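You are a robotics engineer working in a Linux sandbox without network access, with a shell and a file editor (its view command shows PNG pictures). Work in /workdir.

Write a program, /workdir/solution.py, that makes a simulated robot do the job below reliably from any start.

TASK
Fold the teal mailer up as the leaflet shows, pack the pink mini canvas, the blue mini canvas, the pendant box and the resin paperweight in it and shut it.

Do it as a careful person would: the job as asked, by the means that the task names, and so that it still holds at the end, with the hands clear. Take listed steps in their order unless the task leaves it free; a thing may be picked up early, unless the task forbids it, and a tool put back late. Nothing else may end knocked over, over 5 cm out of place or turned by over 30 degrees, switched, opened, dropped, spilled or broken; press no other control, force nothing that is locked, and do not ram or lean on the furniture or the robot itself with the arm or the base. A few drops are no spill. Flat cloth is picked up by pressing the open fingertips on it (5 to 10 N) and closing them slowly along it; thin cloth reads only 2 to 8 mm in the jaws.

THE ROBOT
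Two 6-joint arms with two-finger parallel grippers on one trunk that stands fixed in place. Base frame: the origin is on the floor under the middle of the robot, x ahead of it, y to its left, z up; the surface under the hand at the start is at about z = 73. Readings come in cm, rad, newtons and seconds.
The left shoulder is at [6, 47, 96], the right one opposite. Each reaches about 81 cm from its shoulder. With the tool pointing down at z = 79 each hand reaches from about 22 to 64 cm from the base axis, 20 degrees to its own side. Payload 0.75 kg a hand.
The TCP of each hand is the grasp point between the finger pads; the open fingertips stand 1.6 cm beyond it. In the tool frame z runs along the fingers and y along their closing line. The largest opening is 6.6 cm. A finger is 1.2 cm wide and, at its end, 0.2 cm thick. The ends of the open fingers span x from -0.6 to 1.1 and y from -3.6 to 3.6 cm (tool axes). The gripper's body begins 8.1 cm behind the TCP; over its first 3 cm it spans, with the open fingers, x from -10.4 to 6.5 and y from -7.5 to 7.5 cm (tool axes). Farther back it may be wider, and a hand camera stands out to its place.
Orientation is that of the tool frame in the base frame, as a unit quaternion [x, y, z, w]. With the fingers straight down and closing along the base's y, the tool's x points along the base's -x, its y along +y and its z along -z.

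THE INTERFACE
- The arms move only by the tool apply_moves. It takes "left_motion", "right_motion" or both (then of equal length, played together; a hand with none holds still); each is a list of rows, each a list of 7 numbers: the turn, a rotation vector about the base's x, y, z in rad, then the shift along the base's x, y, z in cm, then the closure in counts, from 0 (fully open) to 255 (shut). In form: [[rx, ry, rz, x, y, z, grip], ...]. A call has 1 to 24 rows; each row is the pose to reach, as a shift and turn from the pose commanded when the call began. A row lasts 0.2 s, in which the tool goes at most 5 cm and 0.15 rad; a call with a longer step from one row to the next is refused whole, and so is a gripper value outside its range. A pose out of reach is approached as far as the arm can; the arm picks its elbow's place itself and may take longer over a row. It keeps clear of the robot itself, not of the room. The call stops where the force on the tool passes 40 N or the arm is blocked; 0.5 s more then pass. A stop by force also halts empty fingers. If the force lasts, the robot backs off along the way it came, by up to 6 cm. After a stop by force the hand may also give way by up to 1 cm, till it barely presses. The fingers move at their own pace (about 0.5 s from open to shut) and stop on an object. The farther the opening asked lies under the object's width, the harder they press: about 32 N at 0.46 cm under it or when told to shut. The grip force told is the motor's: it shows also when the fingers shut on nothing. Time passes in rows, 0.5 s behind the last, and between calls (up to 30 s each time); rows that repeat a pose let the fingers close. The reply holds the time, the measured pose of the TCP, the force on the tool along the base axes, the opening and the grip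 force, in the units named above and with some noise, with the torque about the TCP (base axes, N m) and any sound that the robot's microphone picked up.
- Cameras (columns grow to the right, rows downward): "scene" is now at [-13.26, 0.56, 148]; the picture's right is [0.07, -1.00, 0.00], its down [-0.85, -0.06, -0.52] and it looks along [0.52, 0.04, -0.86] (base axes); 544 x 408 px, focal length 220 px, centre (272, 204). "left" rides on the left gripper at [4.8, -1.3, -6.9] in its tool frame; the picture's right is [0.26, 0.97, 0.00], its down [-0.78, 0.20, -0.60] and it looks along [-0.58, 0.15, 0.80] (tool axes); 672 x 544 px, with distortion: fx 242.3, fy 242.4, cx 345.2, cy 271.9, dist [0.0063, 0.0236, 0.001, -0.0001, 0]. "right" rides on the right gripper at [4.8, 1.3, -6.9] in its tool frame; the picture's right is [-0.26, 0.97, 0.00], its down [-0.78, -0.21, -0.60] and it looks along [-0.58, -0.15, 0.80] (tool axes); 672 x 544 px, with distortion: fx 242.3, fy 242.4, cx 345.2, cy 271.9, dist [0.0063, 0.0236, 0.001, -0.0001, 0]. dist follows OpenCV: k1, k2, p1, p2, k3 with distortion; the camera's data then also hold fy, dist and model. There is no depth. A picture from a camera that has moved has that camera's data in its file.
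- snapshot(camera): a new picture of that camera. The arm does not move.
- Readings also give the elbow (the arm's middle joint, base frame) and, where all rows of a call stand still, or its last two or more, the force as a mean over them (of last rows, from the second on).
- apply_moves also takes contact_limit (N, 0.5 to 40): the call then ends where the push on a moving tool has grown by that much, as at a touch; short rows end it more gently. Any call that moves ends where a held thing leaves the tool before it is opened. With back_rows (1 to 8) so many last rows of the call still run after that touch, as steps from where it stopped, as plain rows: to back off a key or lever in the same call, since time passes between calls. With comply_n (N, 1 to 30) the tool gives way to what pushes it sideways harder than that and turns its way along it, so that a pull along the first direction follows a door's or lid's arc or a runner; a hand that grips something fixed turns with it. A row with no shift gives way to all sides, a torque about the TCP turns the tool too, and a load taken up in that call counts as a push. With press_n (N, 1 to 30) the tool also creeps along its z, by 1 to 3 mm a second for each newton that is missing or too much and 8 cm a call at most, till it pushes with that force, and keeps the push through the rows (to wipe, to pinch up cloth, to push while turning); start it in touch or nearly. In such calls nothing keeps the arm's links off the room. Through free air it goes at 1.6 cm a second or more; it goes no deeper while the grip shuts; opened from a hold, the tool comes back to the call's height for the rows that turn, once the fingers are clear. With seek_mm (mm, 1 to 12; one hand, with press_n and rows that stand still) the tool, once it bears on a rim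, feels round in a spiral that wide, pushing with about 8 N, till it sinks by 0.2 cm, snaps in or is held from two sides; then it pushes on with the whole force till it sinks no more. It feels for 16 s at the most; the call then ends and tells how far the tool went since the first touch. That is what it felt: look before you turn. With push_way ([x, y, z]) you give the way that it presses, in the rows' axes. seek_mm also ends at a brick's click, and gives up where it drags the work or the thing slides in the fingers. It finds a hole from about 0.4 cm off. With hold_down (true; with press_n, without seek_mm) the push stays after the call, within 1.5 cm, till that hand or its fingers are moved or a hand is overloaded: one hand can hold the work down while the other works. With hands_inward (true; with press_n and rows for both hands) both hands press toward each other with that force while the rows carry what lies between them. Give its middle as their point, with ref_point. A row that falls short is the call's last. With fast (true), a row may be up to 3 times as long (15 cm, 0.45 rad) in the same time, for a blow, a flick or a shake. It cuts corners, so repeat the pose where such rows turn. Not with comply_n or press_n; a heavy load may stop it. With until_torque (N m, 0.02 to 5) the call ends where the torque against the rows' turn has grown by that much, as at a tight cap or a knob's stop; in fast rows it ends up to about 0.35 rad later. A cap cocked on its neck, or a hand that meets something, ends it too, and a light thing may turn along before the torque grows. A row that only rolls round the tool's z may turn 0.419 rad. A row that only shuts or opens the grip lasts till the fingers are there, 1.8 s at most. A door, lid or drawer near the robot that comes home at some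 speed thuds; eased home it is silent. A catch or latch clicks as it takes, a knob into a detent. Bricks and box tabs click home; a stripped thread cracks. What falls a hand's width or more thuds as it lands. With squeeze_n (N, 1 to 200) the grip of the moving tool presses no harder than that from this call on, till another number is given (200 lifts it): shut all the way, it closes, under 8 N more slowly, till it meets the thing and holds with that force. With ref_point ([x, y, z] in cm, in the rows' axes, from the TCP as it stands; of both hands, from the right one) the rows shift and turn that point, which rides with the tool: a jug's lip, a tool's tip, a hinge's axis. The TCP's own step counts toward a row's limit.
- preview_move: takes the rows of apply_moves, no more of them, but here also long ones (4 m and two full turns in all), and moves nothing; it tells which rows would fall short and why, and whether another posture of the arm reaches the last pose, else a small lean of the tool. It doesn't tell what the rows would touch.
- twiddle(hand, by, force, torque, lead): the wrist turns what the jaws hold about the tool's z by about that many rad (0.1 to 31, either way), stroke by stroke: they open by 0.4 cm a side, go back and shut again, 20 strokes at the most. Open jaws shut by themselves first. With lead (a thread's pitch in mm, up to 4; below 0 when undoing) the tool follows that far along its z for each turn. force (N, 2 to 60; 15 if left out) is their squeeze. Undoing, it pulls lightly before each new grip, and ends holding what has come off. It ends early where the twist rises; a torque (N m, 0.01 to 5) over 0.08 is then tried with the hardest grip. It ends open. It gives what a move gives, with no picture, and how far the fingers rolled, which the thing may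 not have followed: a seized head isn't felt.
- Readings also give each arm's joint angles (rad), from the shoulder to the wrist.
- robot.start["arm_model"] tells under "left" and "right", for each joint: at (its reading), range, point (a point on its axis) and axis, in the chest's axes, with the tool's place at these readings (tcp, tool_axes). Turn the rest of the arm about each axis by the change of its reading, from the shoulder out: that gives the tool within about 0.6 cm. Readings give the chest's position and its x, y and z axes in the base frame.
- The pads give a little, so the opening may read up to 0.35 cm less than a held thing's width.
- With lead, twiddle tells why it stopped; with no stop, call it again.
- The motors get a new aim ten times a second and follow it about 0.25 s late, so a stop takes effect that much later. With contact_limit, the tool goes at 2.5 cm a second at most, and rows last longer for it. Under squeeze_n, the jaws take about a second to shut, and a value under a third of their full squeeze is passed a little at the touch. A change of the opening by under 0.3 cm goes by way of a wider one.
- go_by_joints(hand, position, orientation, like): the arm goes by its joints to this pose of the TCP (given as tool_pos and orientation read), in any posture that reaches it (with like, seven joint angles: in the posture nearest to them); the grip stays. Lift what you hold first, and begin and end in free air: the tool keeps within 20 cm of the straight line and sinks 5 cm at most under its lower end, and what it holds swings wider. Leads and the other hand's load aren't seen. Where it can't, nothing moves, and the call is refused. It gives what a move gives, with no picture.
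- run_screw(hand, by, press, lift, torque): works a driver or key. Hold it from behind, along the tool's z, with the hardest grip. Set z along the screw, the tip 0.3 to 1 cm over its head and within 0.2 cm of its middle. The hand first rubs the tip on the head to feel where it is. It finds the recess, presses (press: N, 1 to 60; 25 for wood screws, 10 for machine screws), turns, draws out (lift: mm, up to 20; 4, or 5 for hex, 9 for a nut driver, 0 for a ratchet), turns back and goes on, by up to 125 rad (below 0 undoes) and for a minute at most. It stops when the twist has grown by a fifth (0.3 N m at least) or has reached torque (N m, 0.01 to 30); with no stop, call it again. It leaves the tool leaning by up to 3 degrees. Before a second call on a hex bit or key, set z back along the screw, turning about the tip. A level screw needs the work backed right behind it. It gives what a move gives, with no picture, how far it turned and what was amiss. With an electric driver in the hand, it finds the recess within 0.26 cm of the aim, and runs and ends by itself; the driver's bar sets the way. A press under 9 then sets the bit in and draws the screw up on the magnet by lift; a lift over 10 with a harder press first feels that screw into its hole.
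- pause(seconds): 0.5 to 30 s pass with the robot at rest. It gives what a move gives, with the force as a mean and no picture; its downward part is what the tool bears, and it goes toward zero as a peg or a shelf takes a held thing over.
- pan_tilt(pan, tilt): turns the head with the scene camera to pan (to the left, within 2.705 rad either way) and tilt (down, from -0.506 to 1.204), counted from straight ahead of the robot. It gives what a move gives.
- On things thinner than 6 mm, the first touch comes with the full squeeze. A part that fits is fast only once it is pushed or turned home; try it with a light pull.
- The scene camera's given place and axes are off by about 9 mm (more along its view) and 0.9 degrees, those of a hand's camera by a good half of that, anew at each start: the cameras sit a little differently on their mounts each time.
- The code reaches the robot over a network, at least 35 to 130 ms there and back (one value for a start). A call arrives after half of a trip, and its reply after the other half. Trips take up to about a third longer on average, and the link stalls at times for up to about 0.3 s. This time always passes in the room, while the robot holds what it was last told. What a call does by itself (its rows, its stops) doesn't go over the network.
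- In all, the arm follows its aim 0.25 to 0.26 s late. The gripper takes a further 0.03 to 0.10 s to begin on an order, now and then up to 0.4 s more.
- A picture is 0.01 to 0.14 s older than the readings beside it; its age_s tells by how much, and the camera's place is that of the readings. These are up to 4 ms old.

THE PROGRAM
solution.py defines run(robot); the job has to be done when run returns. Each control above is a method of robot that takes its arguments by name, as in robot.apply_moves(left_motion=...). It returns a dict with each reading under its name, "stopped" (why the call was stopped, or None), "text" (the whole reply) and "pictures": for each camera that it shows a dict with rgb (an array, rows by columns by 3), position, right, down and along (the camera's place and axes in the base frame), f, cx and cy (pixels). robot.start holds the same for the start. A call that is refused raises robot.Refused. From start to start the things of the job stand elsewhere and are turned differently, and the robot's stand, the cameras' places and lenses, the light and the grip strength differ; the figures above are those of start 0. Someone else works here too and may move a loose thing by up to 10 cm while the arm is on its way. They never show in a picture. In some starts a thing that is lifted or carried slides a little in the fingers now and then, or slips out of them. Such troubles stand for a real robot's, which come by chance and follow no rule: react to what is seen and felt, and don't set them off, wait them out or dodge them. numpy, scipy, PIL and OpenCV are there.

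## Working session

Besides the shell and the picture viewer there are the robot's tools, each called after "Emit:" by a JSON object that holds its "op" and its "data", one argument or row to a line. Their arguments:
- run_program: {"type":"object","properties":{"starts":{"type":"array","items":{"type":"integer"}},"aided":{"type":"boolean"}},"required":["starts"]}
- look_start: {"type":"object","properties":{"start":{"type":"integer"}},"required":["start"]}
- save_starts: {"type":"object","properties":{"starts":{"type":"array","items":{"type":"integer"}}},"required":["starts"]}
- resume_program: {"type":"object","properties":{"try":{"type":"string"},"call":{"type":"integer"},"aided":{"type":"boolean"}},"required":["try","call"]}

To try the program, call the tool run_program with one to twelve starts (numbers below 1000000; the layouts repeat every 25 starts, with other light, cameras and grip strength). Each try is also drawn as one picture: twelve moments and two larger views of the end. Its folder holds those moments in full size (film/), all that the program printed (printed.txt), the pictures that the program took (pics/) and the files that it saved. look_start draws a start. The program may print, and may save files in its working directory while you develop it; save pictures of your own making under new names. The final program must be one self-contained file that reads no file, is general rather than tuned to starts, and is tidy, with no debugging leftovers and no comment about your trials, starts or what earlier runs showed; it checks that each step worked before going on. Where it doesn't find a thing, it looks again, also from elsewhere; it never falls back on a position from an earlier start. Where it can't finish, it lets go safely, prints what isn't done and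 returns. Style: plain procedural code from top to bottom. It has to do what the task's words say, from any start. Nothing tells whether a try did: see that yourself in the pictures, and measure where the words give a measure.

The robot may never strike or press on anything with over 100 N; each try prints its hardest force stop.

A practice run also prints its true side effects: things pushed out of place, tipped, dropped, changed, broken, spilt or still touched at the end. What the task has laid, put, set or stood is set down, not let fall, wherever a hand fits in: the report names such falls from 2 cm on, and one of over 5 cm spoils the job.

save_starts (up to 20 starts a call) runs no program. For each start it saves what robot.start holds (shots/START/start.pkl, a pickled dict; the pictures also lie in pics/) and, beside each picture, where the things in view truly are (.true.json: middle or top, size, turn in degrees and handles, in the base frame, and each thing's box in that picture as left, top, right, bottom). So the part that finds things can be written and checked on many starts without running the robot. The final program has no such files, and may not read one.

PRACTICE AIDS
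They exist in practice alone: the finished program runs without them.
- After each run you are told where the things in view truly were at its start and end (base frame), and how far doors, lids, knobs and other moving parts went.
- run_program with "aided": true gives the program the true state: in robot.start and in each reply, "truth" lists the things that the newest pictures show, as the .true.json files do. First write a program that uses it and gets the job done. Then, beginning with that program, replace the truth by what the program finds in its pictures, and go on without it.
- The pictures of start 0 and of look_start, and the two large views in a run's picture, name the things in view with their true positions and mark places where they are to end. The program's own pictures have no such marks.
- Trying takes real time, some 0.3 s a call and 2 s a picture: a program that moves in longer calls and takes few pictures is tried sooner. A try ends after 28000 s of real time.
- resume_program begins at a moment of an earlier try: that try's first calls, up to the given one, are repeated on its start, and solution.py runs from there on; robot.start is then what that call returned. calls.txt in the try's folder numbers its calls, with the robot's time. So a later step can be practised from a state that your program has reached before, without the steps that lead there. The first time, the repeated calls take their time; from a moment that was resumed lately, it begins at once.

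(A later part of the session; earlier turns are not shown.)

```bash
cd /workdir; cat runs/091_start53/log.txt | cut -c1-190 | grep -v "lift_edge<\|settle" | head -170
```

```text
> 1 find_mailer
  5 t16 travel<find_mailer l [-5.3 -2.9 14.6] e1.1 F[-13.   6.   0.] w6.61 | [48.0, 30.5, 73.1] y-29 t0 
6 look0 l ok 274/282 err [-0.25  0.09] 2.8  tw[-4.3 -1.1  0.4] sh[ 0. -0. -0.] 0.2s
   square hand 2.8 head 0.3 err [-0.25 -0.11]
< 6 find_mailer -> True t16 wall27 M[47.75 30.39] -29 
CHECKPOINT fold_front0 6 t 15.7
> 6 drag 0
  7 t19 travel<drag l [-0.4  0.3  7.1] e0.6 F[-14.   4.   3.] w6.61 | [48.0, 30.5, 73.1] y-29 t0 
8 look1 l ok 174/185 err [-0.02 -0.04] 0.7  tw[0.4 2.7 0. ] sh[-0.  -0.  -0.2] 0.2s
  9 t20 press_down<drag l [ 0.2 -0.   2. ] e0.5 F[ 5. -1.  4.] w6.61 | [48.0, 30.5, 73.1] y-29 t0 
  12 t22 press_down<drag l [0.3 0.1 0.5] e0.4 F[ 5. -1.  4.] w6.61 | [48.0, 30.5, 73.1] y-29 t0 
  13 t24 press_down<drag l [0.4 0.1 0.2] e0.3 F[-2.  2. 16.] w6.61 | [48.1, 30.5, 73.1] y-29 t0 
  14 t26 drag<bring_blank l [-13.1  -2.    0.2] e1.1 F[14. -6. 11.] w6.61 | [35.2, 35.0, 73.1] y-33 t0 
  15 t26 lift_off<drag l [-14.1  -2.1   1.4] e0.3 F[10. -4. -9.] w6.61 | [34.8, 35.2, 73.2] y-33 t0 
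  16 t28 lift_off<drag l [-14.4  -2.1   6.2] e0.3 F[-2.  0. -9.] w6.61 | [34.8, 35.2, 73.2] y-33 t0 
> 16 find_mailer
  17 t30 travel<park l [-29.4  19.3  29.6] e0.9 F[ 1. -1. -9.] w6.61 | [34.8, 35.2, 73.2] y-33 t0 
  20 t38 travel<find_mailer l [-5.1 -2.6 15.1] e0.8 F[3. 0. 7.] w6.61 | [34.8, 35.2, 73.2] y-33 t0 
21 look2 l ok 248/270 err [-0.14 -0.32] 1.0  tw[ 0.3 -0.8  0. ] sh[ 0.   0.  -0.2] 0.2s
   square hand 1.0 head 0.0 err [-0.16 -0.39]
< 21 find_mailer -> True t38 wall73 M[34.64 34.81] -33 
< 21 drag -> None t38 wall73 M[34.64 34.81] -33 
> 21 lift_edge_front 4.9
> 21 come_to
  22 t41 travel<come_to l [ 0.2 -7.9  4.1] e0.4 F[ 3. -2.  6.] w6.61 | [34.8, 35.2, 73.2] y-33 t0 
23 look3 l ok 104/127 err [-0.2  -0.28] 0.5 front=0(0) tw[1.1 1.4 0.4] sh[ 0.  -0.  -0.1] 0.2s
   square hand 0.5 head -0.1 err [-0.14 -0.3 ]
< 24 come_to -> True t41 wall80 M[34.66 34.9 ] -33 
  25 t42 press_down<lift_edge l [-0.  -7.7  1.3] e0.1 F[ 4. -1.  4.] w6.61 | [34.8, 35.2, 73.2] y-33 t0 
  26 t43 press_down<lift_edge l [-0.1 -7.6  0.1] e0.2 F[ 1. -0. 13.] w6.61 | [34.8, 35.2, 73.1] y-33 t0 
  27 t44 press_down<lift_edge l [-0.1 -7.6  0.1] e0.1 F[-1.  0. 17.] w6.61 | [34.8, 35.2, 73.1] y-33 t0 
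  38 t63 lift_off<lift_edge l [-0.3 -4.6  3.1] e0.6 F[ 5. -2. -9.] w6.61 | [35.4, 37.7, 73.2] y-36 t0 front=20
  39 t64 lift_off<lift_edge l [-0.  -4.3  7. ] e0.4 F[11. -1. -9.] w6.61 | [35.4, 37.7, 73.2] y-36 t0 front=20
41 look4 l ok 123/137 err [-0.22 -0.24] 1.1 front=20(20) tw[ 0.5  1.2 -0.1] sh[-0.  -0.  -0.1] 0.3s
< 41 lift_edge_front -> True t66 wall130 M[35.18 37.46] -35 
> 41 scoop_up_front 5.7
> 41 come_to
   TEXT 42 ["left hand out of reach, approached as far as the arm can: row 12 (row 12: the arm would meet the robot's body; short by 0.6 cm and 0.105 rad)"]
  42 t69 travel<come_to l [ -3.2 -11.6   8. ] e2.6 F[-2. 10.  5.] w6.61 | [35.4, 37.7, 73.2] y-36 t0 front=20
  43 t70 travel<come_to l [ -3.4 -11.5  10.9] e0.4 F[ 2. -1. -8.] w6.61 | [35.4, 37.7, 73.2] y-36 t0 front=20
  joints 44 left [ 73.  22.   0. 122. -43.  76.  71.] -> [ 73.  22.   0. 123. -43.  76.  70.] t 70.2 71.0
   TEXT 45 ["left hand out of reach, approached as far as the arm can: row 1 (row 1: the arm would meet the robot's body; short by 0.5 cm and 0.017 rad)"]
  45 t72 travel<come_to l [ -2.1 -12.4   8.7] e3.0 F[-3. 10.  5.] w6.61 | [35.4, 37.7, 73.2] y-36 t0 front=20
> 45 find_mailer
  46 t76 travel<park l [-17.5  16.8  29.1] e0.8 F[ 3.  0. -7.] w6.61 | [35.4, 37.7, 73.2] y-36 t0 front=20
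  49 t84 travel<find_mailer l [-4.5 -2.8 15.3] e0.4 F[2. 1. 7.] w6.61 | [35.4, 37.7, 73.2] y-36 t0 front=20
50 look5 l ok 249/269 err [-0.12 -0.37] -0.0 front=21(20) tw[-0.5 -1.1 -0. ] sh[ 0.   0.  -0.2] 0.2s
   square hand -0.0 head 0.4 err [-0.11 -0.33]
< 50 find_mailer -> True t84 wall153 M[35.29 37.37] -36 
   TEXT 51 ["left hand out of reach, approached as far as the arm can: row 15 (row 15: the arm would meet the robot's body; short by 1.9 cm and 0.0 rad)"]
  51 t88 travel<come_to l [ -2.4 -11.8   7.5] e1.7 F[-2. 10.  7.] w6.61 | [35.4, 37.7, 73.2] y-36 t0 front=20
  52 t88 travel<come_to l [ -2.4 -11.9  10.7] e0.5 F[ 4. -5. -8.] w6.61 | [35.4, 37.7, 73.2] y-36 t0 front=20
  joints 53 left [ 72.  21.   0. 121. -42.  76.  69.] -> [ 72.  23.   0. 122. -41.  76.  68.] t 88.3 89.2
   TEXT 54 ["left hand out of reach, approached as far as the arm can: row 2 (row 2: the arm would meet the robot's body; short by 1.2 cm and 0.0 rad)"]
  54 t90 travel<come_to l [ -2.1 -12.4   7.4] e1.7 F[-3.  9.  6.] w6.61 | [35.4, 37.7, 73.2] y-36 t0 front=20
> 54 find_mailer
  55 t95 travel<park l [-17.6  17.   28.8] e0.8 F[ 0. -0. -8.] w6.61 | [35.4, 37.7, 73.2] y-36 t0 
  58 t102 travel<find_mailer l [-4.4 -3.2 15.3] e0.2 F[2. 0. 7.] w6.61 | [35.4, 37.7, 73.2] y-36 t0 front=20
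59 look6 l ok 251/267 err [-0.11 -0.39] 0.3 front=21(20) tw[-0.4 -0.6 -0. ] sh[ 0.   0.  -0.2] 0.2s
   square hand 0.3 head 0.4 err [-0.11 -0.39]
< 59 find_mailer -> True t102 wall175 M[35.29 37.31] -36 
   TEXT 60 ["left hand out of reach, approached as far as the arm can: row 15 (row 15: the arm would meet the robot's body; short by 0.5 cm and 0.035 rad)"]
  60 t106 travel<come_to l [ -3.1 -11.5   8.5] e2.9 F[-3. 11.  5.] w6.61 | [35.4, 37.7, 73.2] y-36 t0 front=20
  61 t107 travel<come_to l [ -3.1 -11.5  10.9] e0.3 F[  4. -10.  -8.] w6.61 | [35.4, 37.7, 73.2] y-36 t0 front=20
  joints 62 left [ 73.  21.   0. 121. -42.  76.  69.] -> [ 72.  23.   0. 122. -41.  76.  69.] t 106.7 107.5
   TEXT 63 ["left hand out of reach, approached as far as the arm can: row 2 (row 2: the arm would meet the robot's body; short by 1.5 cm and 0.0 rad)"]
  63 t108 travel<come_to l [ -1.9 -12.6   7.5] e1.8 F[-3.  8.  6.] w6.61 | [35.4, 37.7, 73.2] y-36 t0 front=20
> 63 find_mailer
  64 t113 travel<park l [-17.9  17.   29. ] e0.6 F[ 2.  0. -7.] w6.61 | [35.4, 37.7, 73.2] y-36 t0 
  67 t120 travel<find_mailer l [-4.4 -3.1 15.2] e0.3 F[ 2. -0.  6.] w6.61 | [35.4, 37.7, 73.2] y-36 t0 front=20
68 look7 l ok 251/267 err [-0.09 -0.38] 0.5 front=21(20) tw[0. 0. 0.] sh[ 0.  0. -0.] 0.2s
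   square hand 0.5 head 0.5 err [-0.09 -0.38]
< 68 find_mailer -> True t120 wall201 M[35.31 37.32] -36 
   TEXT 69 ["left hand out of reach, approached as far as the arm can: row 16 (row 16: the arm would meet the robot's body; short by 2.0 cm and 0.017 rad)"]
  69 t125 travel<come_to l [ -2.6 -11.6   7.8] e2.1 F[-3.  8.  6.] w6.61 | [35.4, 37.7, 73.2] y-36 t0 front=20
   TEXT 70 ["left hand out of reach, approached as far as the arm can: row 1 (row 1: the arm would meet the robot's body; short by 3.9 cm and 0.0 rad)"]
  70 t125 travel<come_to l [ -2.5 -11.6   7.8] e3.4 F[-3.  8.  6.] w6.61 | [35.4, 37.7, 73.2] y-36 t0 front=20
  joints 71 left [ 72.  21.   0. 121. -42.  76.  69.] -> [ 72.  23.   0. 122. -42.  76.  69.] t 125.4 126.4
   TEXT 72 ["left hand out of reach, approached as far as the arm can: row 1 (row 1: the arm would meet the robot's body; short by 0.6 cm and 0.017 rad)"]
  72 t127 travel<come_to l [ -2.1 -12.6   9.3] e3.6 F[-2. 12.  4.] w6.61 | [35.4, 37.7, 73.2] y-36 t0 front=20
> 72 find_mailer
  73 t132 travel<park l [-17.8  16.9  29.4] e0.6 F[ 0. -1. -9.] w6.61 | [35.4, 37.7, 73.2] y-36 t0 
  76 t139 travel<find_mailer l [-4.6 -3.  14.9] e0.6 F[ 2. -0.  6.] w6.61 | [35.4, 37.7, 73.2] y-36 t0 front=20
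77 look8 l ok 250/264 err [-0.08 -0.37] 0.4 front=21(20) tw[ 0.  -0.1 -0. ] sh[0. 0. 0.] 0.2s
   square hand 0.4 head 0.5 err [-0.08 -0.36]
< 77 find_mailer -> True t139 wall224 M[35.32 37.34] -36 
< 77 come_to -> False t139 wall224 M[35.32 37.34] -36 
< 77 scoop_up_front -> None t139 wall224 M[35.32 37.34] -36 
> 77 lift_edge_front 4.9
> 77 come_to
  78 t142 travel<come_to l [-0.4 -7.7  3.8] e0.4 F[ 4. -1.  6.] w6.61 | [35.4, 37.7, 73.2] y-36 t0 front=20
79 look9 l ok 111/149 err [-0.17 -0.14] 1.1 front=20(20) tw[1.1 1.5 0.5] sh[ 0.  -0.  -0.2] 0.2s
   square hand 1.1 head 0.3 err [-0.11 -0.19]
< 80 come_to -> True t142 wall230 M[35.29 37.51] -36 
  81 t143 press_down<lift_edge l [-0.  -7.7  1.2] e0.1 F[ 3. -2.  5.] w6.61 | [35.4, 37.7, 73.2] y-36 t0 front=20
  82 t144 press_down<lift_edge l [-0.1 -7.8  0. ] e0.2 F[-8.  5.  6.] w6.61 | [35.4, 37.7, 73.2] y-36 t0 front=20
  83 t146 press_down<lift_edge l [-0.1 -7.7 -0. ] e0.2 F[-8.  4. 12.] w6.61 | [35.5, 37.7, 73.2] y-35 t0 front=20
  STOP 85 stopped in row 2 (left hand): the force on the tool passed its limit at 49 N (the readings are from after the stop); the commanded
  86 t154 lift_off<lift_edge l [ 0.3 -7.8  1.3] e0.2 F[ 8. -5. -9.] w6.61 | [36.1, 38.4, 73.2] y-35 t0 front=21
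  87 t155 lift_off<lift_edge l [ 0.4 -7.9  5.4] e0.2 F[ -2.   0. -10.] w6.61 | [36.1, 38.4, 73.2] y-35 t0 front=21
89 look10 l ok 151/168 err [-0.25 -0.2 ] 0.4 front=21(21) tw[0.4 1.1 0.1] sh[-0.  -0.  -0.2] 0.2s
< 89 lift_edge_front -> False t155 wall251 M[35.85 38.2 ] -35 
> 89 lift_edge_front 4.9
> 89 come_to
  90 t157 travel<come_to l [-0.5 -8.   3.9] e0.5 F[ 4. -1.  5.] w6.61 | [36.1, 38.4, 73.2] y-35 t0 front=21
91 look11 l ok 111/150 err [-0.28 -0.07] 0.6 front=21(21) tw[0.8 0.7 0.1] sh[ 0.  -0.  -0.1] 0.1s
   square hand 0.6 head -0.4 err [-0.2  -0.13]
< 92 come_to -> True t157 wall256 M[35.9  38.27] -35 
  93 t158 press_down<lift_edge l [ 0.  -7.8  1.1] e0.2 F[-9.  3.  5.] w6.61 | [36.1, 38.4, 73.2] y-35 t0 front=21
  94 t159 press_down<lift_edge l [ 0.2 -7.7  0.1] e0.2 F[ 3. -4.  6.] w6.61 | [36.1, 38.4, 73.2] y-35 t0 front=21
  95 t161 press_down<lift_edge l [ 0.2 -7.6  0. ] e0.2 F[ 2. -3. 14.] w6.58 | [36.1, 38.3, 73.2] y-35 t0 front=21
  STOP 105 stopped in row 1 (left hand): the force on the tool passed its limit at 47 N (the readings are from after the stop); the commanded
  105 t177 lift_off<lift_edge l [ 0.6 -6.1  2.5] e1.5 F[-4.  2.  5.] w5.05 | [36.3, 39.7, 73.2] y-35 t0 front=38
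  106 t178 lift_off<lift_edge l [ 0.6 -6.2  5.9] e0.5 F[11. -1. -9.] w6.55 | [36.3, 39.7, 73.2] y-35 t0 front=38
108 look12 l ok 150/157 err [-0.17 -0.2 ] -0.2 front=38(38) tw[0.  0.7 0. ] sh[-0.  -0.  -0.2] 0.3s
< 108 lift_edge_front -> True t180 wall290 M[36.13 39.5 ] -35 
> 108 scoop_up_front 5.7
> 108 come_to
   TEXT 109 ["left hand out of reach, approached as far as the arm can: row 15 (row 15: the arm would meet the robot's body; short by 1.9 cm and 0.017 rad)"]
  109 t184 travel<come_to l [ -2.5 -11.9   7.5] e1.7 F[-3. 10.  6.] w6.55 | [36.3, 39.7, 73.2] y-35 t0 front=38
  110 t185 travel<come_to l [ -2.3 -11.9  10.9] e0.4 F[ 3. -9. -8.] w6.55 | [36.3, 39.7, 73.2] y-35 t0 front=38
  joints 111 left [ 71.  20.   0. 126. -46.  73.  72.] -> [ 70.  22.   0. 126. -46.  73.  72.] t 184.9 185.8
   TEXT 112 ["left hand out of reach, approached as far as the arm can: row 2 (row 2: the arm would meet the robot's body; short by 1.6 cm and 0.0 rad)"]
  112 t187 travel<come_to l [ -2.2 -12.4   7.5] e1.8 F[-3. 10.  6.] w6.55 | [36.3, 39.7, 73.2] y-35 t0 front=38
> 112 find_mailer
  113 t191 travel<park l [-17.2  14.6  29.1] e0.7 F[ 2. -0. -8.] w6.55 | [36.3, 39.7, 73.2] y-35 t0 front=38
  116 t199 travel<find_mailer l [-4.4 -2.9 15.4] e0.2 F[2. 0. 6.] w6.55 | [36.3, 39.7, 73.2] y-35 t0 front=38
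117 look13 l ok 257/274 err [-0.07 -0.37] -1.1 front=38(38) tw[-0.8 -1.4 -0.1] sh[ 0.   0.  -0.2] 0.2s
   square hand -1.1 head -0.2 err [-0.06 -0.31]
< 117 find_mailer -> True t199 wall315 M[36.24 39.39] -35 
   TEXT 118 ["left hand out of reach, approached as far as the arm can: row 16 (row 16: the arm would meet the robot's body; short by 1.2 cm and 0.0 rad)"]
  118 t203 travel<come_to l [ -2.7 -11.8   7.2] e1.4 F[-4.  9.  6.] w6.55 | [36.3, 39.7, 73.2] y-35 t0 front=38
  119 t204 travel<come_to l [ -2.6 -11.8  10.5] e0.7 F[ 3. -7. -8.] w6.55 | [36.3, 39.7, 73.2] y-35 t0 front=38
  joints 120 left [ 70.  20.   0. 125. -44.  74.  69.] -> [ 70.  22.   0. 126. -44.  74.  69.] t 204.2 205.0
   TEXT 121 ["left hand out of reach, approached as far as the arm can: row 2 (row 2: the arm would meet the robot's body; short by 0.8 cm and 0.0 rad)"]
  121 t206 travel<come_to l [ -2.  -12.5   7.1] e1.4 F[-4. 10.  6.] w6.55 | [36.3, 39.7, 73.2] y-35 t0 front=38
> 121 find_mailer
  122 t210 travel<park l [-17.1  14.6  29. ] e0.9 F[  1.  -1. -10.] w6.55 | [36.3, 39.7, 73.2] y-35 t0 front=38
  125 t218 travel<find_mailer l [-4.9 -2.9 15.2] e0.5 F[4. 0. 5.] w6.55 | [36.3, 39.7, 73.2] y-35 t0 front=38
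126 look14 l ok 255/271 err [-0.05 -0.37] -0.3 front=38(38) tw[-0.8 -0.8 -0. ] sh[ 0.   0.  -0.2] 0.2s
   square hand -0.3 head -0.2 err [-0.05 -0.37]
< 126 find_mailer -> True t218 wall341 M[36.25 39.33] -35 
   TEXT 127 ["left hand out of reach, approached as far as the arm can: row 14 (row 14: the arm would meet the robot's body; short by 1.3 cm and 0.0 rad)"]
  127 t221 travel<come_to l [ -2.4 -11.9   7.2] e1.5 F[-2.  8.  6.] w6.55 | [36.3, 39.7, 73.2] y-35 t0 front=38
  128 t222 travel<come_to l [ -2.4 -12.1  10.7] e0.6 F[ 5. -7. -7.] w6.55 | [36.3, 39.7, 73.2] y-35 t0 front=38
  joints 129 left [ 70.  20.   0. 125. -44.  73.  69.] -> [ 70.  22.   0. 125. -44.  74.  69.] t 222.2 223.0
   TEXT 130 ["left hand out of reach, approached as far as the arm can: row 2 (row 2: the arm would meet the robot's body; short by 0.9 cm and 0.0 rad)"]
  130 t224 travel<come_to l [ -2.2 -12.3   7.1] e1.3 F[-4.  9.  7.] w6.55 | [36.3, 39.7, 73.2] y-35 t0 front=38
> 130 find_mailer
  131 t228 travel<park l [-17.1  14.9  29. ] e0.8 F[ 1. -1. -9.] w6.55 | [36.3, 39.7, 73.2] y-35 t0 front=38
  134 t236 travel<find_mailer l [-4.3 -2.7 14.9] e0.6 F[ 1. -0.  7.] w6.55 | [36.3, 39.7, 73.2] y-35 t0 front=38
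135 look15 l ok 256/268 err [-0.01 -0.34] -0.2 front=39(38) tw[0.2 0.  0. ] sh[ 0.  0. -0.] 0.2s
   square hand -0.2 head -0.2 err [-0.01 -0.34]
< 135 find_mailer -> True t236 wall364 M[36.29 39.36] -35 
   TEXT 136 ["left hand out of reach, approached as far as the arm can: row 14 (row 14: the arm would meet the robot's body; short by 1.5 cm and 0.0 rad)"]
  136 t240 travel<come_to l [ -2.9 -12.2   7.4] e1.6 F[-4. 10.  6.] w6.55 | [36.3, 39.7, 73.2] y-35 t0 front=38
  137 t240 travel<come_to l [ -2.7 -12.3  10.8] e0.5 F[ 4. -9. -8.] w6.55 | [36.3, 39.7, 73.2] y-35 t0 front=38
  joints 138 left [ 70.  20.   0. 125. -44.  74.  69.] -> [ 70.  22.   0. 125. -44.  74.  69.] t 240.5 241.3
  139 t242 travel<come_to l [ -1.9 -12.3   6.2] e0.8 F[-5.  8.  6.] w6.55 | [36.3, 39.7, 73.2] y-35 t0 front=38
140 look16 l ok 186/239 err [-1.21  2.29] 2.3 front=38(38) tw[ 0.1 -2.6 -3.5] sh[ 0.  -0.   0.2] 1.3s
   square hand 2.3 head -0.1 err [-0.81  2.04]
< 141 come_to -> True t242 wall374 M[35.49 41.74] -34 
   TEXT 142 ["left hand out of reach, approached as far as the arm can: row 1 (row 1: the arm would meet the robot's body; short by 2.6 cm and 0.07 rad)"]
  142 t245 scoop_up<raise_flap l [  0.2 -13.8   6.4] e4.8 F[-4.  5.  5.] w6.55 | [36.3, 39.7, 73.2] y-35 t0 front=38
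   TEXT 143 ["left hand out of reach, approached as far as the arm can: row 1 (row 1: the arm would meet the robot's body; short by 3.3 cm and 0.07 rad)"]
   TEXT 144 ["left hand out of reach, approached as far as the arm can: row 1 (row 1: the arm would meet the robot's body; short by 3.0 cm and 0.07 rad)"]
   TEXT 145 ["left hand out of reach, approached as far as the arm can: row 1 (row 1: the arm would meet the robot's body; short by 1.7 cm and 0.035 rad)"]
  145 t247 scoop_up<raise_flap l [  0.2 -13.8   6.4] e9.4 F[-2.  4.  6.] w6.55 | [36.3, 39.7, 73.2] y-35 t0 front=38
  146 t250 scoop_up<raise_flap l [-2.4 -7.2  1.4] e0.2 F[ 6. -5.  0.] w0.20 | [37.2, 40.9, 73.2] y-36 t0 front=44
  147 t251 scoop_up<raise_flap l [-2.5 -7.7  1.5] e0.4 F[-0.  4. -4.] w0.20 | [36.7, 40.6, 73.2] y-36 t0 front=45
```

```bash
cd /workdir; sed -n '/CHECKPOINT shut_lid0/,$p' runs/091_start51/log.txt | cut -c1-230; echo; echo ======; sed -n '/CHECKPOINT shut_lid0/,$p' runs/091_start74/log.txt | cut -c1-230
```

```text
CHECKPOINT shut_lid0 713 t 1426.8
> 713 station 43 34 -26 4
< 713 station -> True t1427 wall2254 M[43.92 33.82] -27 
> 713 come_to
  714 t1431 travel<come_to l [ 0.1 10.  22.9] e0.9 F[ 1. -0.  5.] w6.60 | [42.9, 33.4, 73.1] y-27 t0 back=84 innerL=99 innerR=95 outerL=90 topL=80 topR=85 tuck=56 wingL=85 wingR=87
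715 look90 l ok 102/115 err [-0.5   0.07] 0.6 tuck=44(56) lid=-1(1) tw[-1.3 -3.8  1.9] sh[0.1 0.  0.2] 0.3s
   square hand 0.6 head 2.5 err [-0.26 -0.1 ]
< 716 come_to -> True t1431 wall2261 M[42.64 33.3 ] -25 
  717 t1433 shut_lid<close_mailer l [-0.   8.3 21. ] e0.2 F[17.  1. -1.] w3.41 | [42.9, 33.4, 73.1] y-27 t0 back=84 bearL=90 innerR=95 outerL=90 topL=80 topR=85 tuck=56 wingL=85 wingR=87
718 look91 l ok 121/132 err [-0.61  0.15] 1.6 tuck=48(56) lid=-0(1) tw[-0.9 -2.2  0.8] sh[ 0.  -0.   0.2] 0.3s
  719 t1434 settle<shut_lid l [-0.   7.2 19.8] e0.1 F[17.  1. -1.] w3.41 | [42.9, 33.4, 73.1] y-27 t0 back=84 bearL=90 innerR=95 outerL=90 topL=80 topR=85 tuck=56 wingL=85 wingR=87
  722 t1446 follows<shut_lid l [-0.1 -2.7  8. ] e0.9 F[-6.  7. 11.] w3.38 | [41.5, 34.0, 73.1] y-27 t0 back=91 front=89 innerR=95 lid=77 outerL=90 topL=80 topR=84 tuck=120 wingL=89 wingR=89
  STOP 723 stopped in row 1 (left hand): the held thing left the tool; the commanded pose is now the measured one
  723 t1447 follows<shut_lid l [-0.1 -2.7  8. ] e8.4 F[ 2. -1.  1.] w3.38 | [41.5, 34.0, 73.1] y-27 t0 back=91 front=89 innerR=95 lid=77 outerL=90 topL=80 topR=84 tuck=120 wingL=89 wingR=89
  724 t1452 follows<shut_lid l [ 0.2 -5.   5.8] e1.1 F[-16.  11.  22.] w6.60 | [41.9, 33.5, 73.1] y-26 t0 back=91 front=88 innerR=95 lid=91 outerL=90 topL=80 topR=84 tuck=88 wingL=89 wingR=89
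> 725 lid_is_shut -1
  726 t1468 lift_off<lid_is_shut l [-0.1 -5.2  5.8] e0.2 F[ 4. -2. -9.] w6.58 | [42.0, 33.4, 73.1] y-26 t0 back=91 front=88 innerR=95 lid=91 outerL=90 topL=80 topR=84 tuck=89 wingL=89 wingR=89
  727 t1469 lift_off<lid_is_shut l [-0.  -5.3 13.8] e0.1 F[ 2.  0. -8.] w6.58 | [42.0, 33.4, 73.1] y-26 t0 back=91 front=88 innerR=95 lid=91 outerL=90 topL=80 topR=84 tuck=89 wingL=89 wingR=89
  728 t1475 travel<lid_is_shut l [  0.1 -13.9  16. ] e0.5 F[ 2. -0.  5.] w6.58 | [42.0, 33.4, 73.1] y-26 t0 bearL=90 front=88 innerR=95 lid=91 outerL=90 topL=80 topR=84 tuck=89 wingL=89 wingR=89
729 look92 l FAIL 147/172 err [0.29 0.15] 0.6 lid=93(91) tw[-2.6  7.8  2.6] sh[-0.   0.  -1.2] 3.3s
730 look93 l ok 92/141 err [3.98 1.84] -1.1 lid=64(91) tuck=62(89) tw[-2.8  5.3  2.6] sh[-0.  -0.  -0.1] 2.5s
< 730 lid_is_shut -> False t1475 wall2339 M[45.98 35.24] -27 
## 730 shut_lid -> False t1475 wall2339 M[45.98 35.24] -27 back=90 bearL=90 bearR=90 fearL=90 fearR=90 front=87 innerL=98 innerR=98 lid=64 outerL=90 outerR=90 topL=82 topR=82 tuck=62 wingL=85 wingR=83
## true back=91 bearL=90 bearR=90 fearL=90 fearR=90 front=88 innerL=99 innerR=95 lid=91 outerL=90 outerR=90 topL=80 topR=84 tuck=89 wingL=89 wingR=89
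  732 t1488 travel<press_lid l [-0.1 -2.8 13.2] e0.7 F[ 2. -0.  4.] w6.58 | [42.0, 33.4, 73.1] y-26 t0 back=91 fearR=90 front=88 innerR=95 lid=91 outerR=90 topL=80 topR=84 tuck=89 wingR=89
  733 t1493 follows<press_lid l [ 0.  -5.   5.8] e1.2 F[-4.  2. 31.] w6.53 | [42.0, 33.4, 73.1] y-26 t0 back=91 fearR=90 front=88 innerR=95 lid=91 outerR=90 topR=84 tuck=88 wingL=89 wingR=89
> 734 lid_is_shut -1
  735 t1509 lift_off<lid_is_shut l [-0.2 -5.1  6. ] e0.4 F[ 1.  1. -8.] w6.58 | [42.1, 33.3, 73.1] y-26 t0 back=91 fearR=90 front=88 innerR=95 lid=91 outerR=90 topR=84 tuck=89 wingL=89 wingR=89
  736 t1510 lift_off<lid_is_shut l [-0.1 -5.1 13.9] e0.1 F[ 2.  0. -6.] w6.58 | [42.1, 33.3, 73.1] y-26 t0 back=91 fearR=90 front=88 innerR=95 lid=91 outerR=90 topL=80 topR=84 tuck=89 wingR=89
  737 t1516 travel<lid_is_shut l [  0.1 -13.9  16.1] e0.5 F[ 1. -2.  4.] w6.58 | [42.1, 33.3, 73.1] y-26 t0 fearR=90 front=88 innerR=95 lid=91 outerR=90 topL=80 topR=84 tuck=89 wingL=89 wingR=89
738 look94 l FAIL 154/181 err [3.88 1.94] -1.1 lid=131(91) tw[-1.4  6.3  2. ] sh[ 0.1  0.1 -1.3] 0.5s
739 look95 l ok 90/150 err [4.48 2.66] -1.7 lid=61(91) tuck=62(89) tw[-1.7  1.   2.2] sh[-0. -0. -0.] 2.8s
< 739 lid_is_shut -> False t1516 wall2386 M[46.58 35.96] -28 
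### END 1 left ['shut the lid'] t 1516.0

======
CHECKPOINT shut_lid0 711 t 1349.5
> 711 station 43 34 -26 4
< 711 station -> True t1350 wall2189 M[44.13 35.27] -34 
> 711 come_to
  712 t1354 travel<come_to l [ 0.   6.2 24.1] e0.5 F[-18.  -1.  -4.] w6.59 | [45.2, 33.7, 73.1] y-35 t0 back=90 front=85 innerR=86 outerL=90 topL=81 topR=93 tuck=44 wingL=84 wingR=84
713 look85 l ok 152/176 err [0.32 0.46] 0.0 lid=3(1) tuck=46(44) tw[-2.4  4.6 -2.1] sh[-0.1  0.1 -0.3] 0.2s
   square hand 0.0 head 0.3 err [0.35 0.45]
< 714 come_to -> True t1354 wall2194 M[45.55 34.15] -35 
  715 t1355 shut_lid<close_mailer l [-0.1  5.2 21. ] e0.2 F[4. 1. 6.] w3.49 | [45.2, 33.7, 73.1] y-35 t0 back=90 front=85 innerR=86 outerL=90 topL=81 tuck=44 wingL=84 wingR=84
716 look86 l ok 99/118 err [ 1.06 -0.05] 0.3 lid=3(1) tuck=43(44) tw[-1.3  2.2 -0.6] sh[-0.   0.  -0.5] 0.2s
  717 t1356 settle<shut_lid l [-0.1  5.1 19.9] e0.1 F[-18.   1.  -2.] w3.49 | [45.2, 33.7, 73.1] y-35 t0 back=90 front=85 innerR=86 outerL=90 topL=81 tuck=44 wingL=84 wingR=84
  719 t1368 follows<shut_lid l [ 0.1 -2.   8.5] e1.4 F[ 1.  2. 12.] w3.67 | [44.6, 30.9, 73.1] y-39 t0 back=91 front=85 innerR=85 lid=38 outerL=90 topL=95 tuck=134 wingL=86 wingR=86
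  720 t1373 follows<shut_lid l [ 0.2 -4.6  7.1] e2.5 F[-6.  4. 38.] w6.62 | [42.1, 28.4, 73.4] y-39 t2 back=91 front=85 innerR=86 lid=22 outerL=90 topL=94 tuck=88 wingL=84 wingR=84
> 721 lid_is_shut -1
  722 t1390 lift_off<lid_is_shut l [ 0.2 -5.1  7.3] e1.4 F[-4.  4. -0.] w6.59 | [41.9, 28.1, 73.1] y-39 t0 back=91 front=85 innerR=86 lid=20 outerL=90 topL=94 tuck=90 wingL=84 wingR=84
  723 t1391 lift_off<lid_is_shut l [-0.1 -5.3 14. ] e1.4 F[-1.  0. -9.] w6.59 | [41.4, 27.8, 73.1] y-39 t0 back=91 front=85 innerR=86 lid=12 outerL=90 topL=94 tuck=62 wingL=84 wingR=84
  725 t1397 travel<lid_is_shut l [  0.1 -13.9  16.1] e0.5 F[ 1. -3.  5.] w6.59 | [41.1, 26.8, 73.1] y-41 t0 back=91 front=85 innerR=86 lid=12 outerL=90 topL=94 tuck=62 wingL=84 wingR=84
726 look87 l FAIL 40/111 err [5.16 6.85] 6.3 lid=38(12) tw[ 2.6  1.6 -5. ] sh[-0. -0. -0.] 2.6s
727 look88 l FAIL 35/101 err [5.16 6.85] 6.3 lid=38(12) tuck=39(62) tw[ 2.   1.5 -4.6] sh[-0. -0. -0.] 3.0s
  728 t1408 travel<see_mailer l [-4.4 -3.2 25.4] e0.5 F[ 9. -3. -0.] w6.59 | [41.5, 28.9, 73.1] y-46 t0 back=91 fearL=90 innerL=86 lid=12 outerL=90 topL=94 topR=94 tuck=62 wingL=84 wingR=84
729 look89 l ok 115/130 err [-0.04 -0.05] 0.8 lid=15(12) tuck=58(62) tw[-0.1 -2.9 -0.5] sh[ 0.   0.  -0.3] 2.9s
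< 729 lid_is_shut -> False t1408 wall2284 M[41.46 28.85] -45 
## 729 shut_lid -> False t1408 wall2284 M[41.46 28.85] -45 back=90 bearL=90 bearR=90 fearL=90 fearR=90 front=87 innerL=98 innerR=98 lid=15 outerL=90 outerR=90 topL=82 topR=82 tuck=58 wingL=85 wingR=84
## true back=91 bearL=90 bearR=90 fearL=90 fearR=90 front=85 innerL=86 innerR=86 lid=12 outerL=90 outerR=90 topL=94 topR=94 tuck=62 wingL=84 wingR=84
CHECKPOINT shut_lid1 729 t 1407.9
> 729 station 43 34 -26 4
> 729 carry
> 729 take_flap_front -1
> 729 come_to 81
  730 t1414 travel<come_to l [-2.8 -6.5  8.9] e0.5 F[ 2. -2.  6.] w4.50 | [41.5, 29.0, 73.1] y-47 t0 fearR=90 front=85 innerL=86 lid=11 outerL=90 topL=94 topR=94 tuck=71 wingL=84 wingR=84
731 look90 l ok 65/129 err [-0.36  0.44] 2.5 front=87(85) tw[0.5 1.4 0.8] sh[ 0.  -0.  -0.1] 1.6s
   square hand 2.5 head -0.1 err [-0.24  0.23]
< 732 come_to -> True t1414 wall2296 M[41.26 29.23] -46 
  733 t1418 take_flap<carry l [-2.2 -5.8  3.2] e0.3 F[ 4. -2. 11.] w4.54 | [42.8, 30.7, 73.1] y-49 t0 fearL=90 fearR=90 front=85 innerL=86 innerR=86 lid=23 outerL=90 topL=94 tuck=130 wingL=84
  734 t1418 settle<pinch l [-2.5 -6.   3. ] e0.1 F[0. 0. 7.] w4.54 | [42.6, 30.7, 73.1] y-49 t0 fearL=90 fearR=90 front=85 innerL=86 innerR=86 lid=22 outerL=90 topL=94 tuck=131 wingL=84
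  735 t1420 pinch<take_flap l [-2.5 -6.   3. ] e0.1 F[-6.  5.  4.] w0.22 | [41.0, 29.4, 73.2] y-48 t0 back=91 fearL=90 fearR=90 front=85 innerL=86 innerR=86 lid=14 outerL=90 topL=94 topR=94
< 735 take_flap_front -> True t1420 wall2304 M[41.26 29.23] -46 
  736 t1421 slide<carry l [-2.5 -2.1  2.9] e0.3 F[-11.   5.   6.] w0.22 | [42.5, 33.8, 73.2] y-28 t0 back=91 fearL=90 fearR=90 front=86 innerL=86 innerR=86 outerL=90 outerR=90 topL=94 topR=94
  737 t1422 bend<leave_flap l [-2.4 -6.   3. ] e0.1 F[13. -6. -4.] w0.22 | [42.5, 33.8, 73.2] y-28 t0 back=91 fearL=90 fearR=90 front=86 innerL=86 innerR=86 outerL=90 outerR=90 topL=94 topR=94
  738 t1423 unpinch<leave_flap l [-2.4 -6.1  2.9] e0.1 F[11. -6. -6.] w4.46 | [43.2, 35.4, 73.1] y-32 t0 back=91 fearL=90 fearR=90 front=86 innerL=86 innerR=86 outerL=90 outerR=90 topL=94 topR=94
  739 t1424 leave_flap<leave_front l [-2.7 -6.4  8.9] e0.4 F[ -1.   2. -11.] w4.46 | [41.7, 34.0, 73.5] y-30 t2 fearL=90 fearR=90 front=86 innerL=86 lid=6 outerL=90 topL=94 topR=94 tuck=47 wingL=84
740 look91 l ok 79/119 err [0.11 0.38] 1.7  tw[-0.6 -0.9 -0.1] sh[ 0. -0. -0.] 1.7s
< 740 carry -> None t1424 wall2315 M[42.11 34.48] -27 
< 740 station -> True t1424 wall2315 M[42.11 34.48] -27 
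> 740 come_to
  741 t1428 travel<come_to l [ 0.4  2.8 23.2] e0.5 F[-16.   1.  -5.] w6.59 | [42.3, 34.4, 73.1] y-27 t0 back=91 front=86 innerR=86 lid=13 outerR=90 topL=94 topR=94 tuck=66 wingL=84 wingR=84
742 look92 l ok 124/133 err [-0.03 -0.38] -0.4 lid=14(13) tuck=62(66) tw[ 0.1  1.7 -0.3] sh[-0.   0.  -0.4] 0.2s
   square hand -0.4 head -0.4 err [-0.03 -0.38]
< 743 come_to -> True t1428 wall2323 M[42.27 34.02] -27 
  744 t1430 shut_lid<close_mailer l [ 0.2  2.5 19.6] e0.2 F[ 4. -1.  6.] w4.28 | [42.3, 34.4, 73.1] y-27 t0 back=91 front=86 innerR=86 lid=13 outerL=90 topL=94 tuck=66 wingL=84 wingR=84
745 look93 l ok 96/104 err [-0.02 -0.44] -0.0 lid=13(13) tuck=62(66) tw[ 0.8  1.  -0. ] sh[-0.   0.  -0.4] 0.2s
  746 t1431 settle<shut_lid l [-0.1  2.4 18.7] e0.2 F[ 4. -0.  6.] w4.28 | [42.3, 34.4, 73.1] y-27 t0 back=91 front=86 innerR=86 lid=13 outerL=90 topL=94 tuck=66 wingL=84 wingR=84
  747 t1432 settle<shut_lid l [-0.1  2.4 18.4] e0.2 F[-11.   2.  -0.] w4.28 | [42.3, 34.4, 73.1] y-27 t0 back=91 front=86 innerR=86 lid=13 outerL=90 topL=94 tuck=66 wingL=84 wingR=84
  749 t1442 follows<shut_lid l [-0.3 -2.6  7.7] e0.6 F[-12.   9.   6.] w3.78 | [42.7, 32.8, 73.1] y-31 t0 back=91 front=86 innerR=86 lid=60 outerL=90 topL=95 tuck=125 wingL=88 wingR=88
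  STOP 750 stopped in row 4 (left hand): the held thing left the tool; the commanded pose is now the measured one
  750 t1443 follows<shut_lid l [-0.  -2.8  8.3] e7.3 F[-5.  4.  4.] w3.46 | [42.8, 32.7, 73.1] y-31 t0 back=91 front=86 innerR=86 lid=58 outerL=90 topL=95 tuck=125 wingL=88 wingR=88
  751 t1447 follows<shut_lid l [-0.2 -5.   4.8] e0.3 F[-4.  3. 21.] w6.59 | [42.4, 33.4, 73.1] y-31 t0 back=91 front=86 innerR=86 lid=91 outerL=90 topL=94 tuck=88 wingL=89 wingR=89
> 752 lid_is_shut -1
  753 t1464 lift_off<lid_is_shut l [-0.4 -5.3  5.3] e0.9 F[ -3.   1. -10.] w6.55 | [42.4, 33.3, 73.1] y-31 t0 back=91 front=86 innerR=86 lid=90 outerL=90 topL=94 tuck=89 wingL=89 wingR=89
  754 t1465 lift_off<lid_is_shut l [-0.2 -5.3 13.3] e0.2 F[-1.  2. -9.] w6.55 | [42.4, 33.3, 73.1] y-31 t0 back=91 front=86 innerR=86 lid=90 outerL=90 topL=94 tuck=89 wingL=89 wingR=89
  756 t1471 travel<lid_is_shut l [  0.1 -13.9  16. ] e0.5 F[ 1. -3.  5.] w6.55 | [42.4, 33.3, 73.1] y-31 t0 back=91 front=86 innerR=86 lid=90 outerL=90 topL=94 tuck=89 wingL=89 wingR=89
757 look94 l ok 141/168 err [-2.04  2.27] 6.0 lid=90(90) tw[ 4.7 -5.6 -5.3] sh[ 0.  -0.   0.3] 2.6s
< 757 lid_is_shut -> True t1471 wall2390 M[40.36 35.57] -25 
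## 757 shut_lid -> True t1471 wall2390 M[40.36 35.57] -25 back=90 bearL=90 bearR=90 fearL=90 fearR=90 front=87 innerL=98 innerR=98 lid=90 outerL=90 outerR=90 topL=82 topR=82 tuck=90 wingL=85 wingR=84
## true back=91 bearL=90 bearR=90 fearL=90 fearR=90 front=86 innerL=86 innerR=86 lid=90 outerL=90 outerR=90 topL=94 topR=94 tuck=89 wingL=89 wingR=89
### END 0 left [] t 1471.1
  759 t1481 travel<park l [-19.7  19.8  29.9] e0.7 F[13.  7.  4.] w6.55 | [42.4, 33.3, 73.1] y-31 t0 back=91 fearL=90 innerL=85 lid=90 outerL=90 topL=94 tuck=89 wingL=89
### FINAL [42.4, 33.3, 73.1] y-31 t0 back=91 fearL=90 innerL=85 lid=90 outerL=90 topL=94 tuck=89 wingL=89
```

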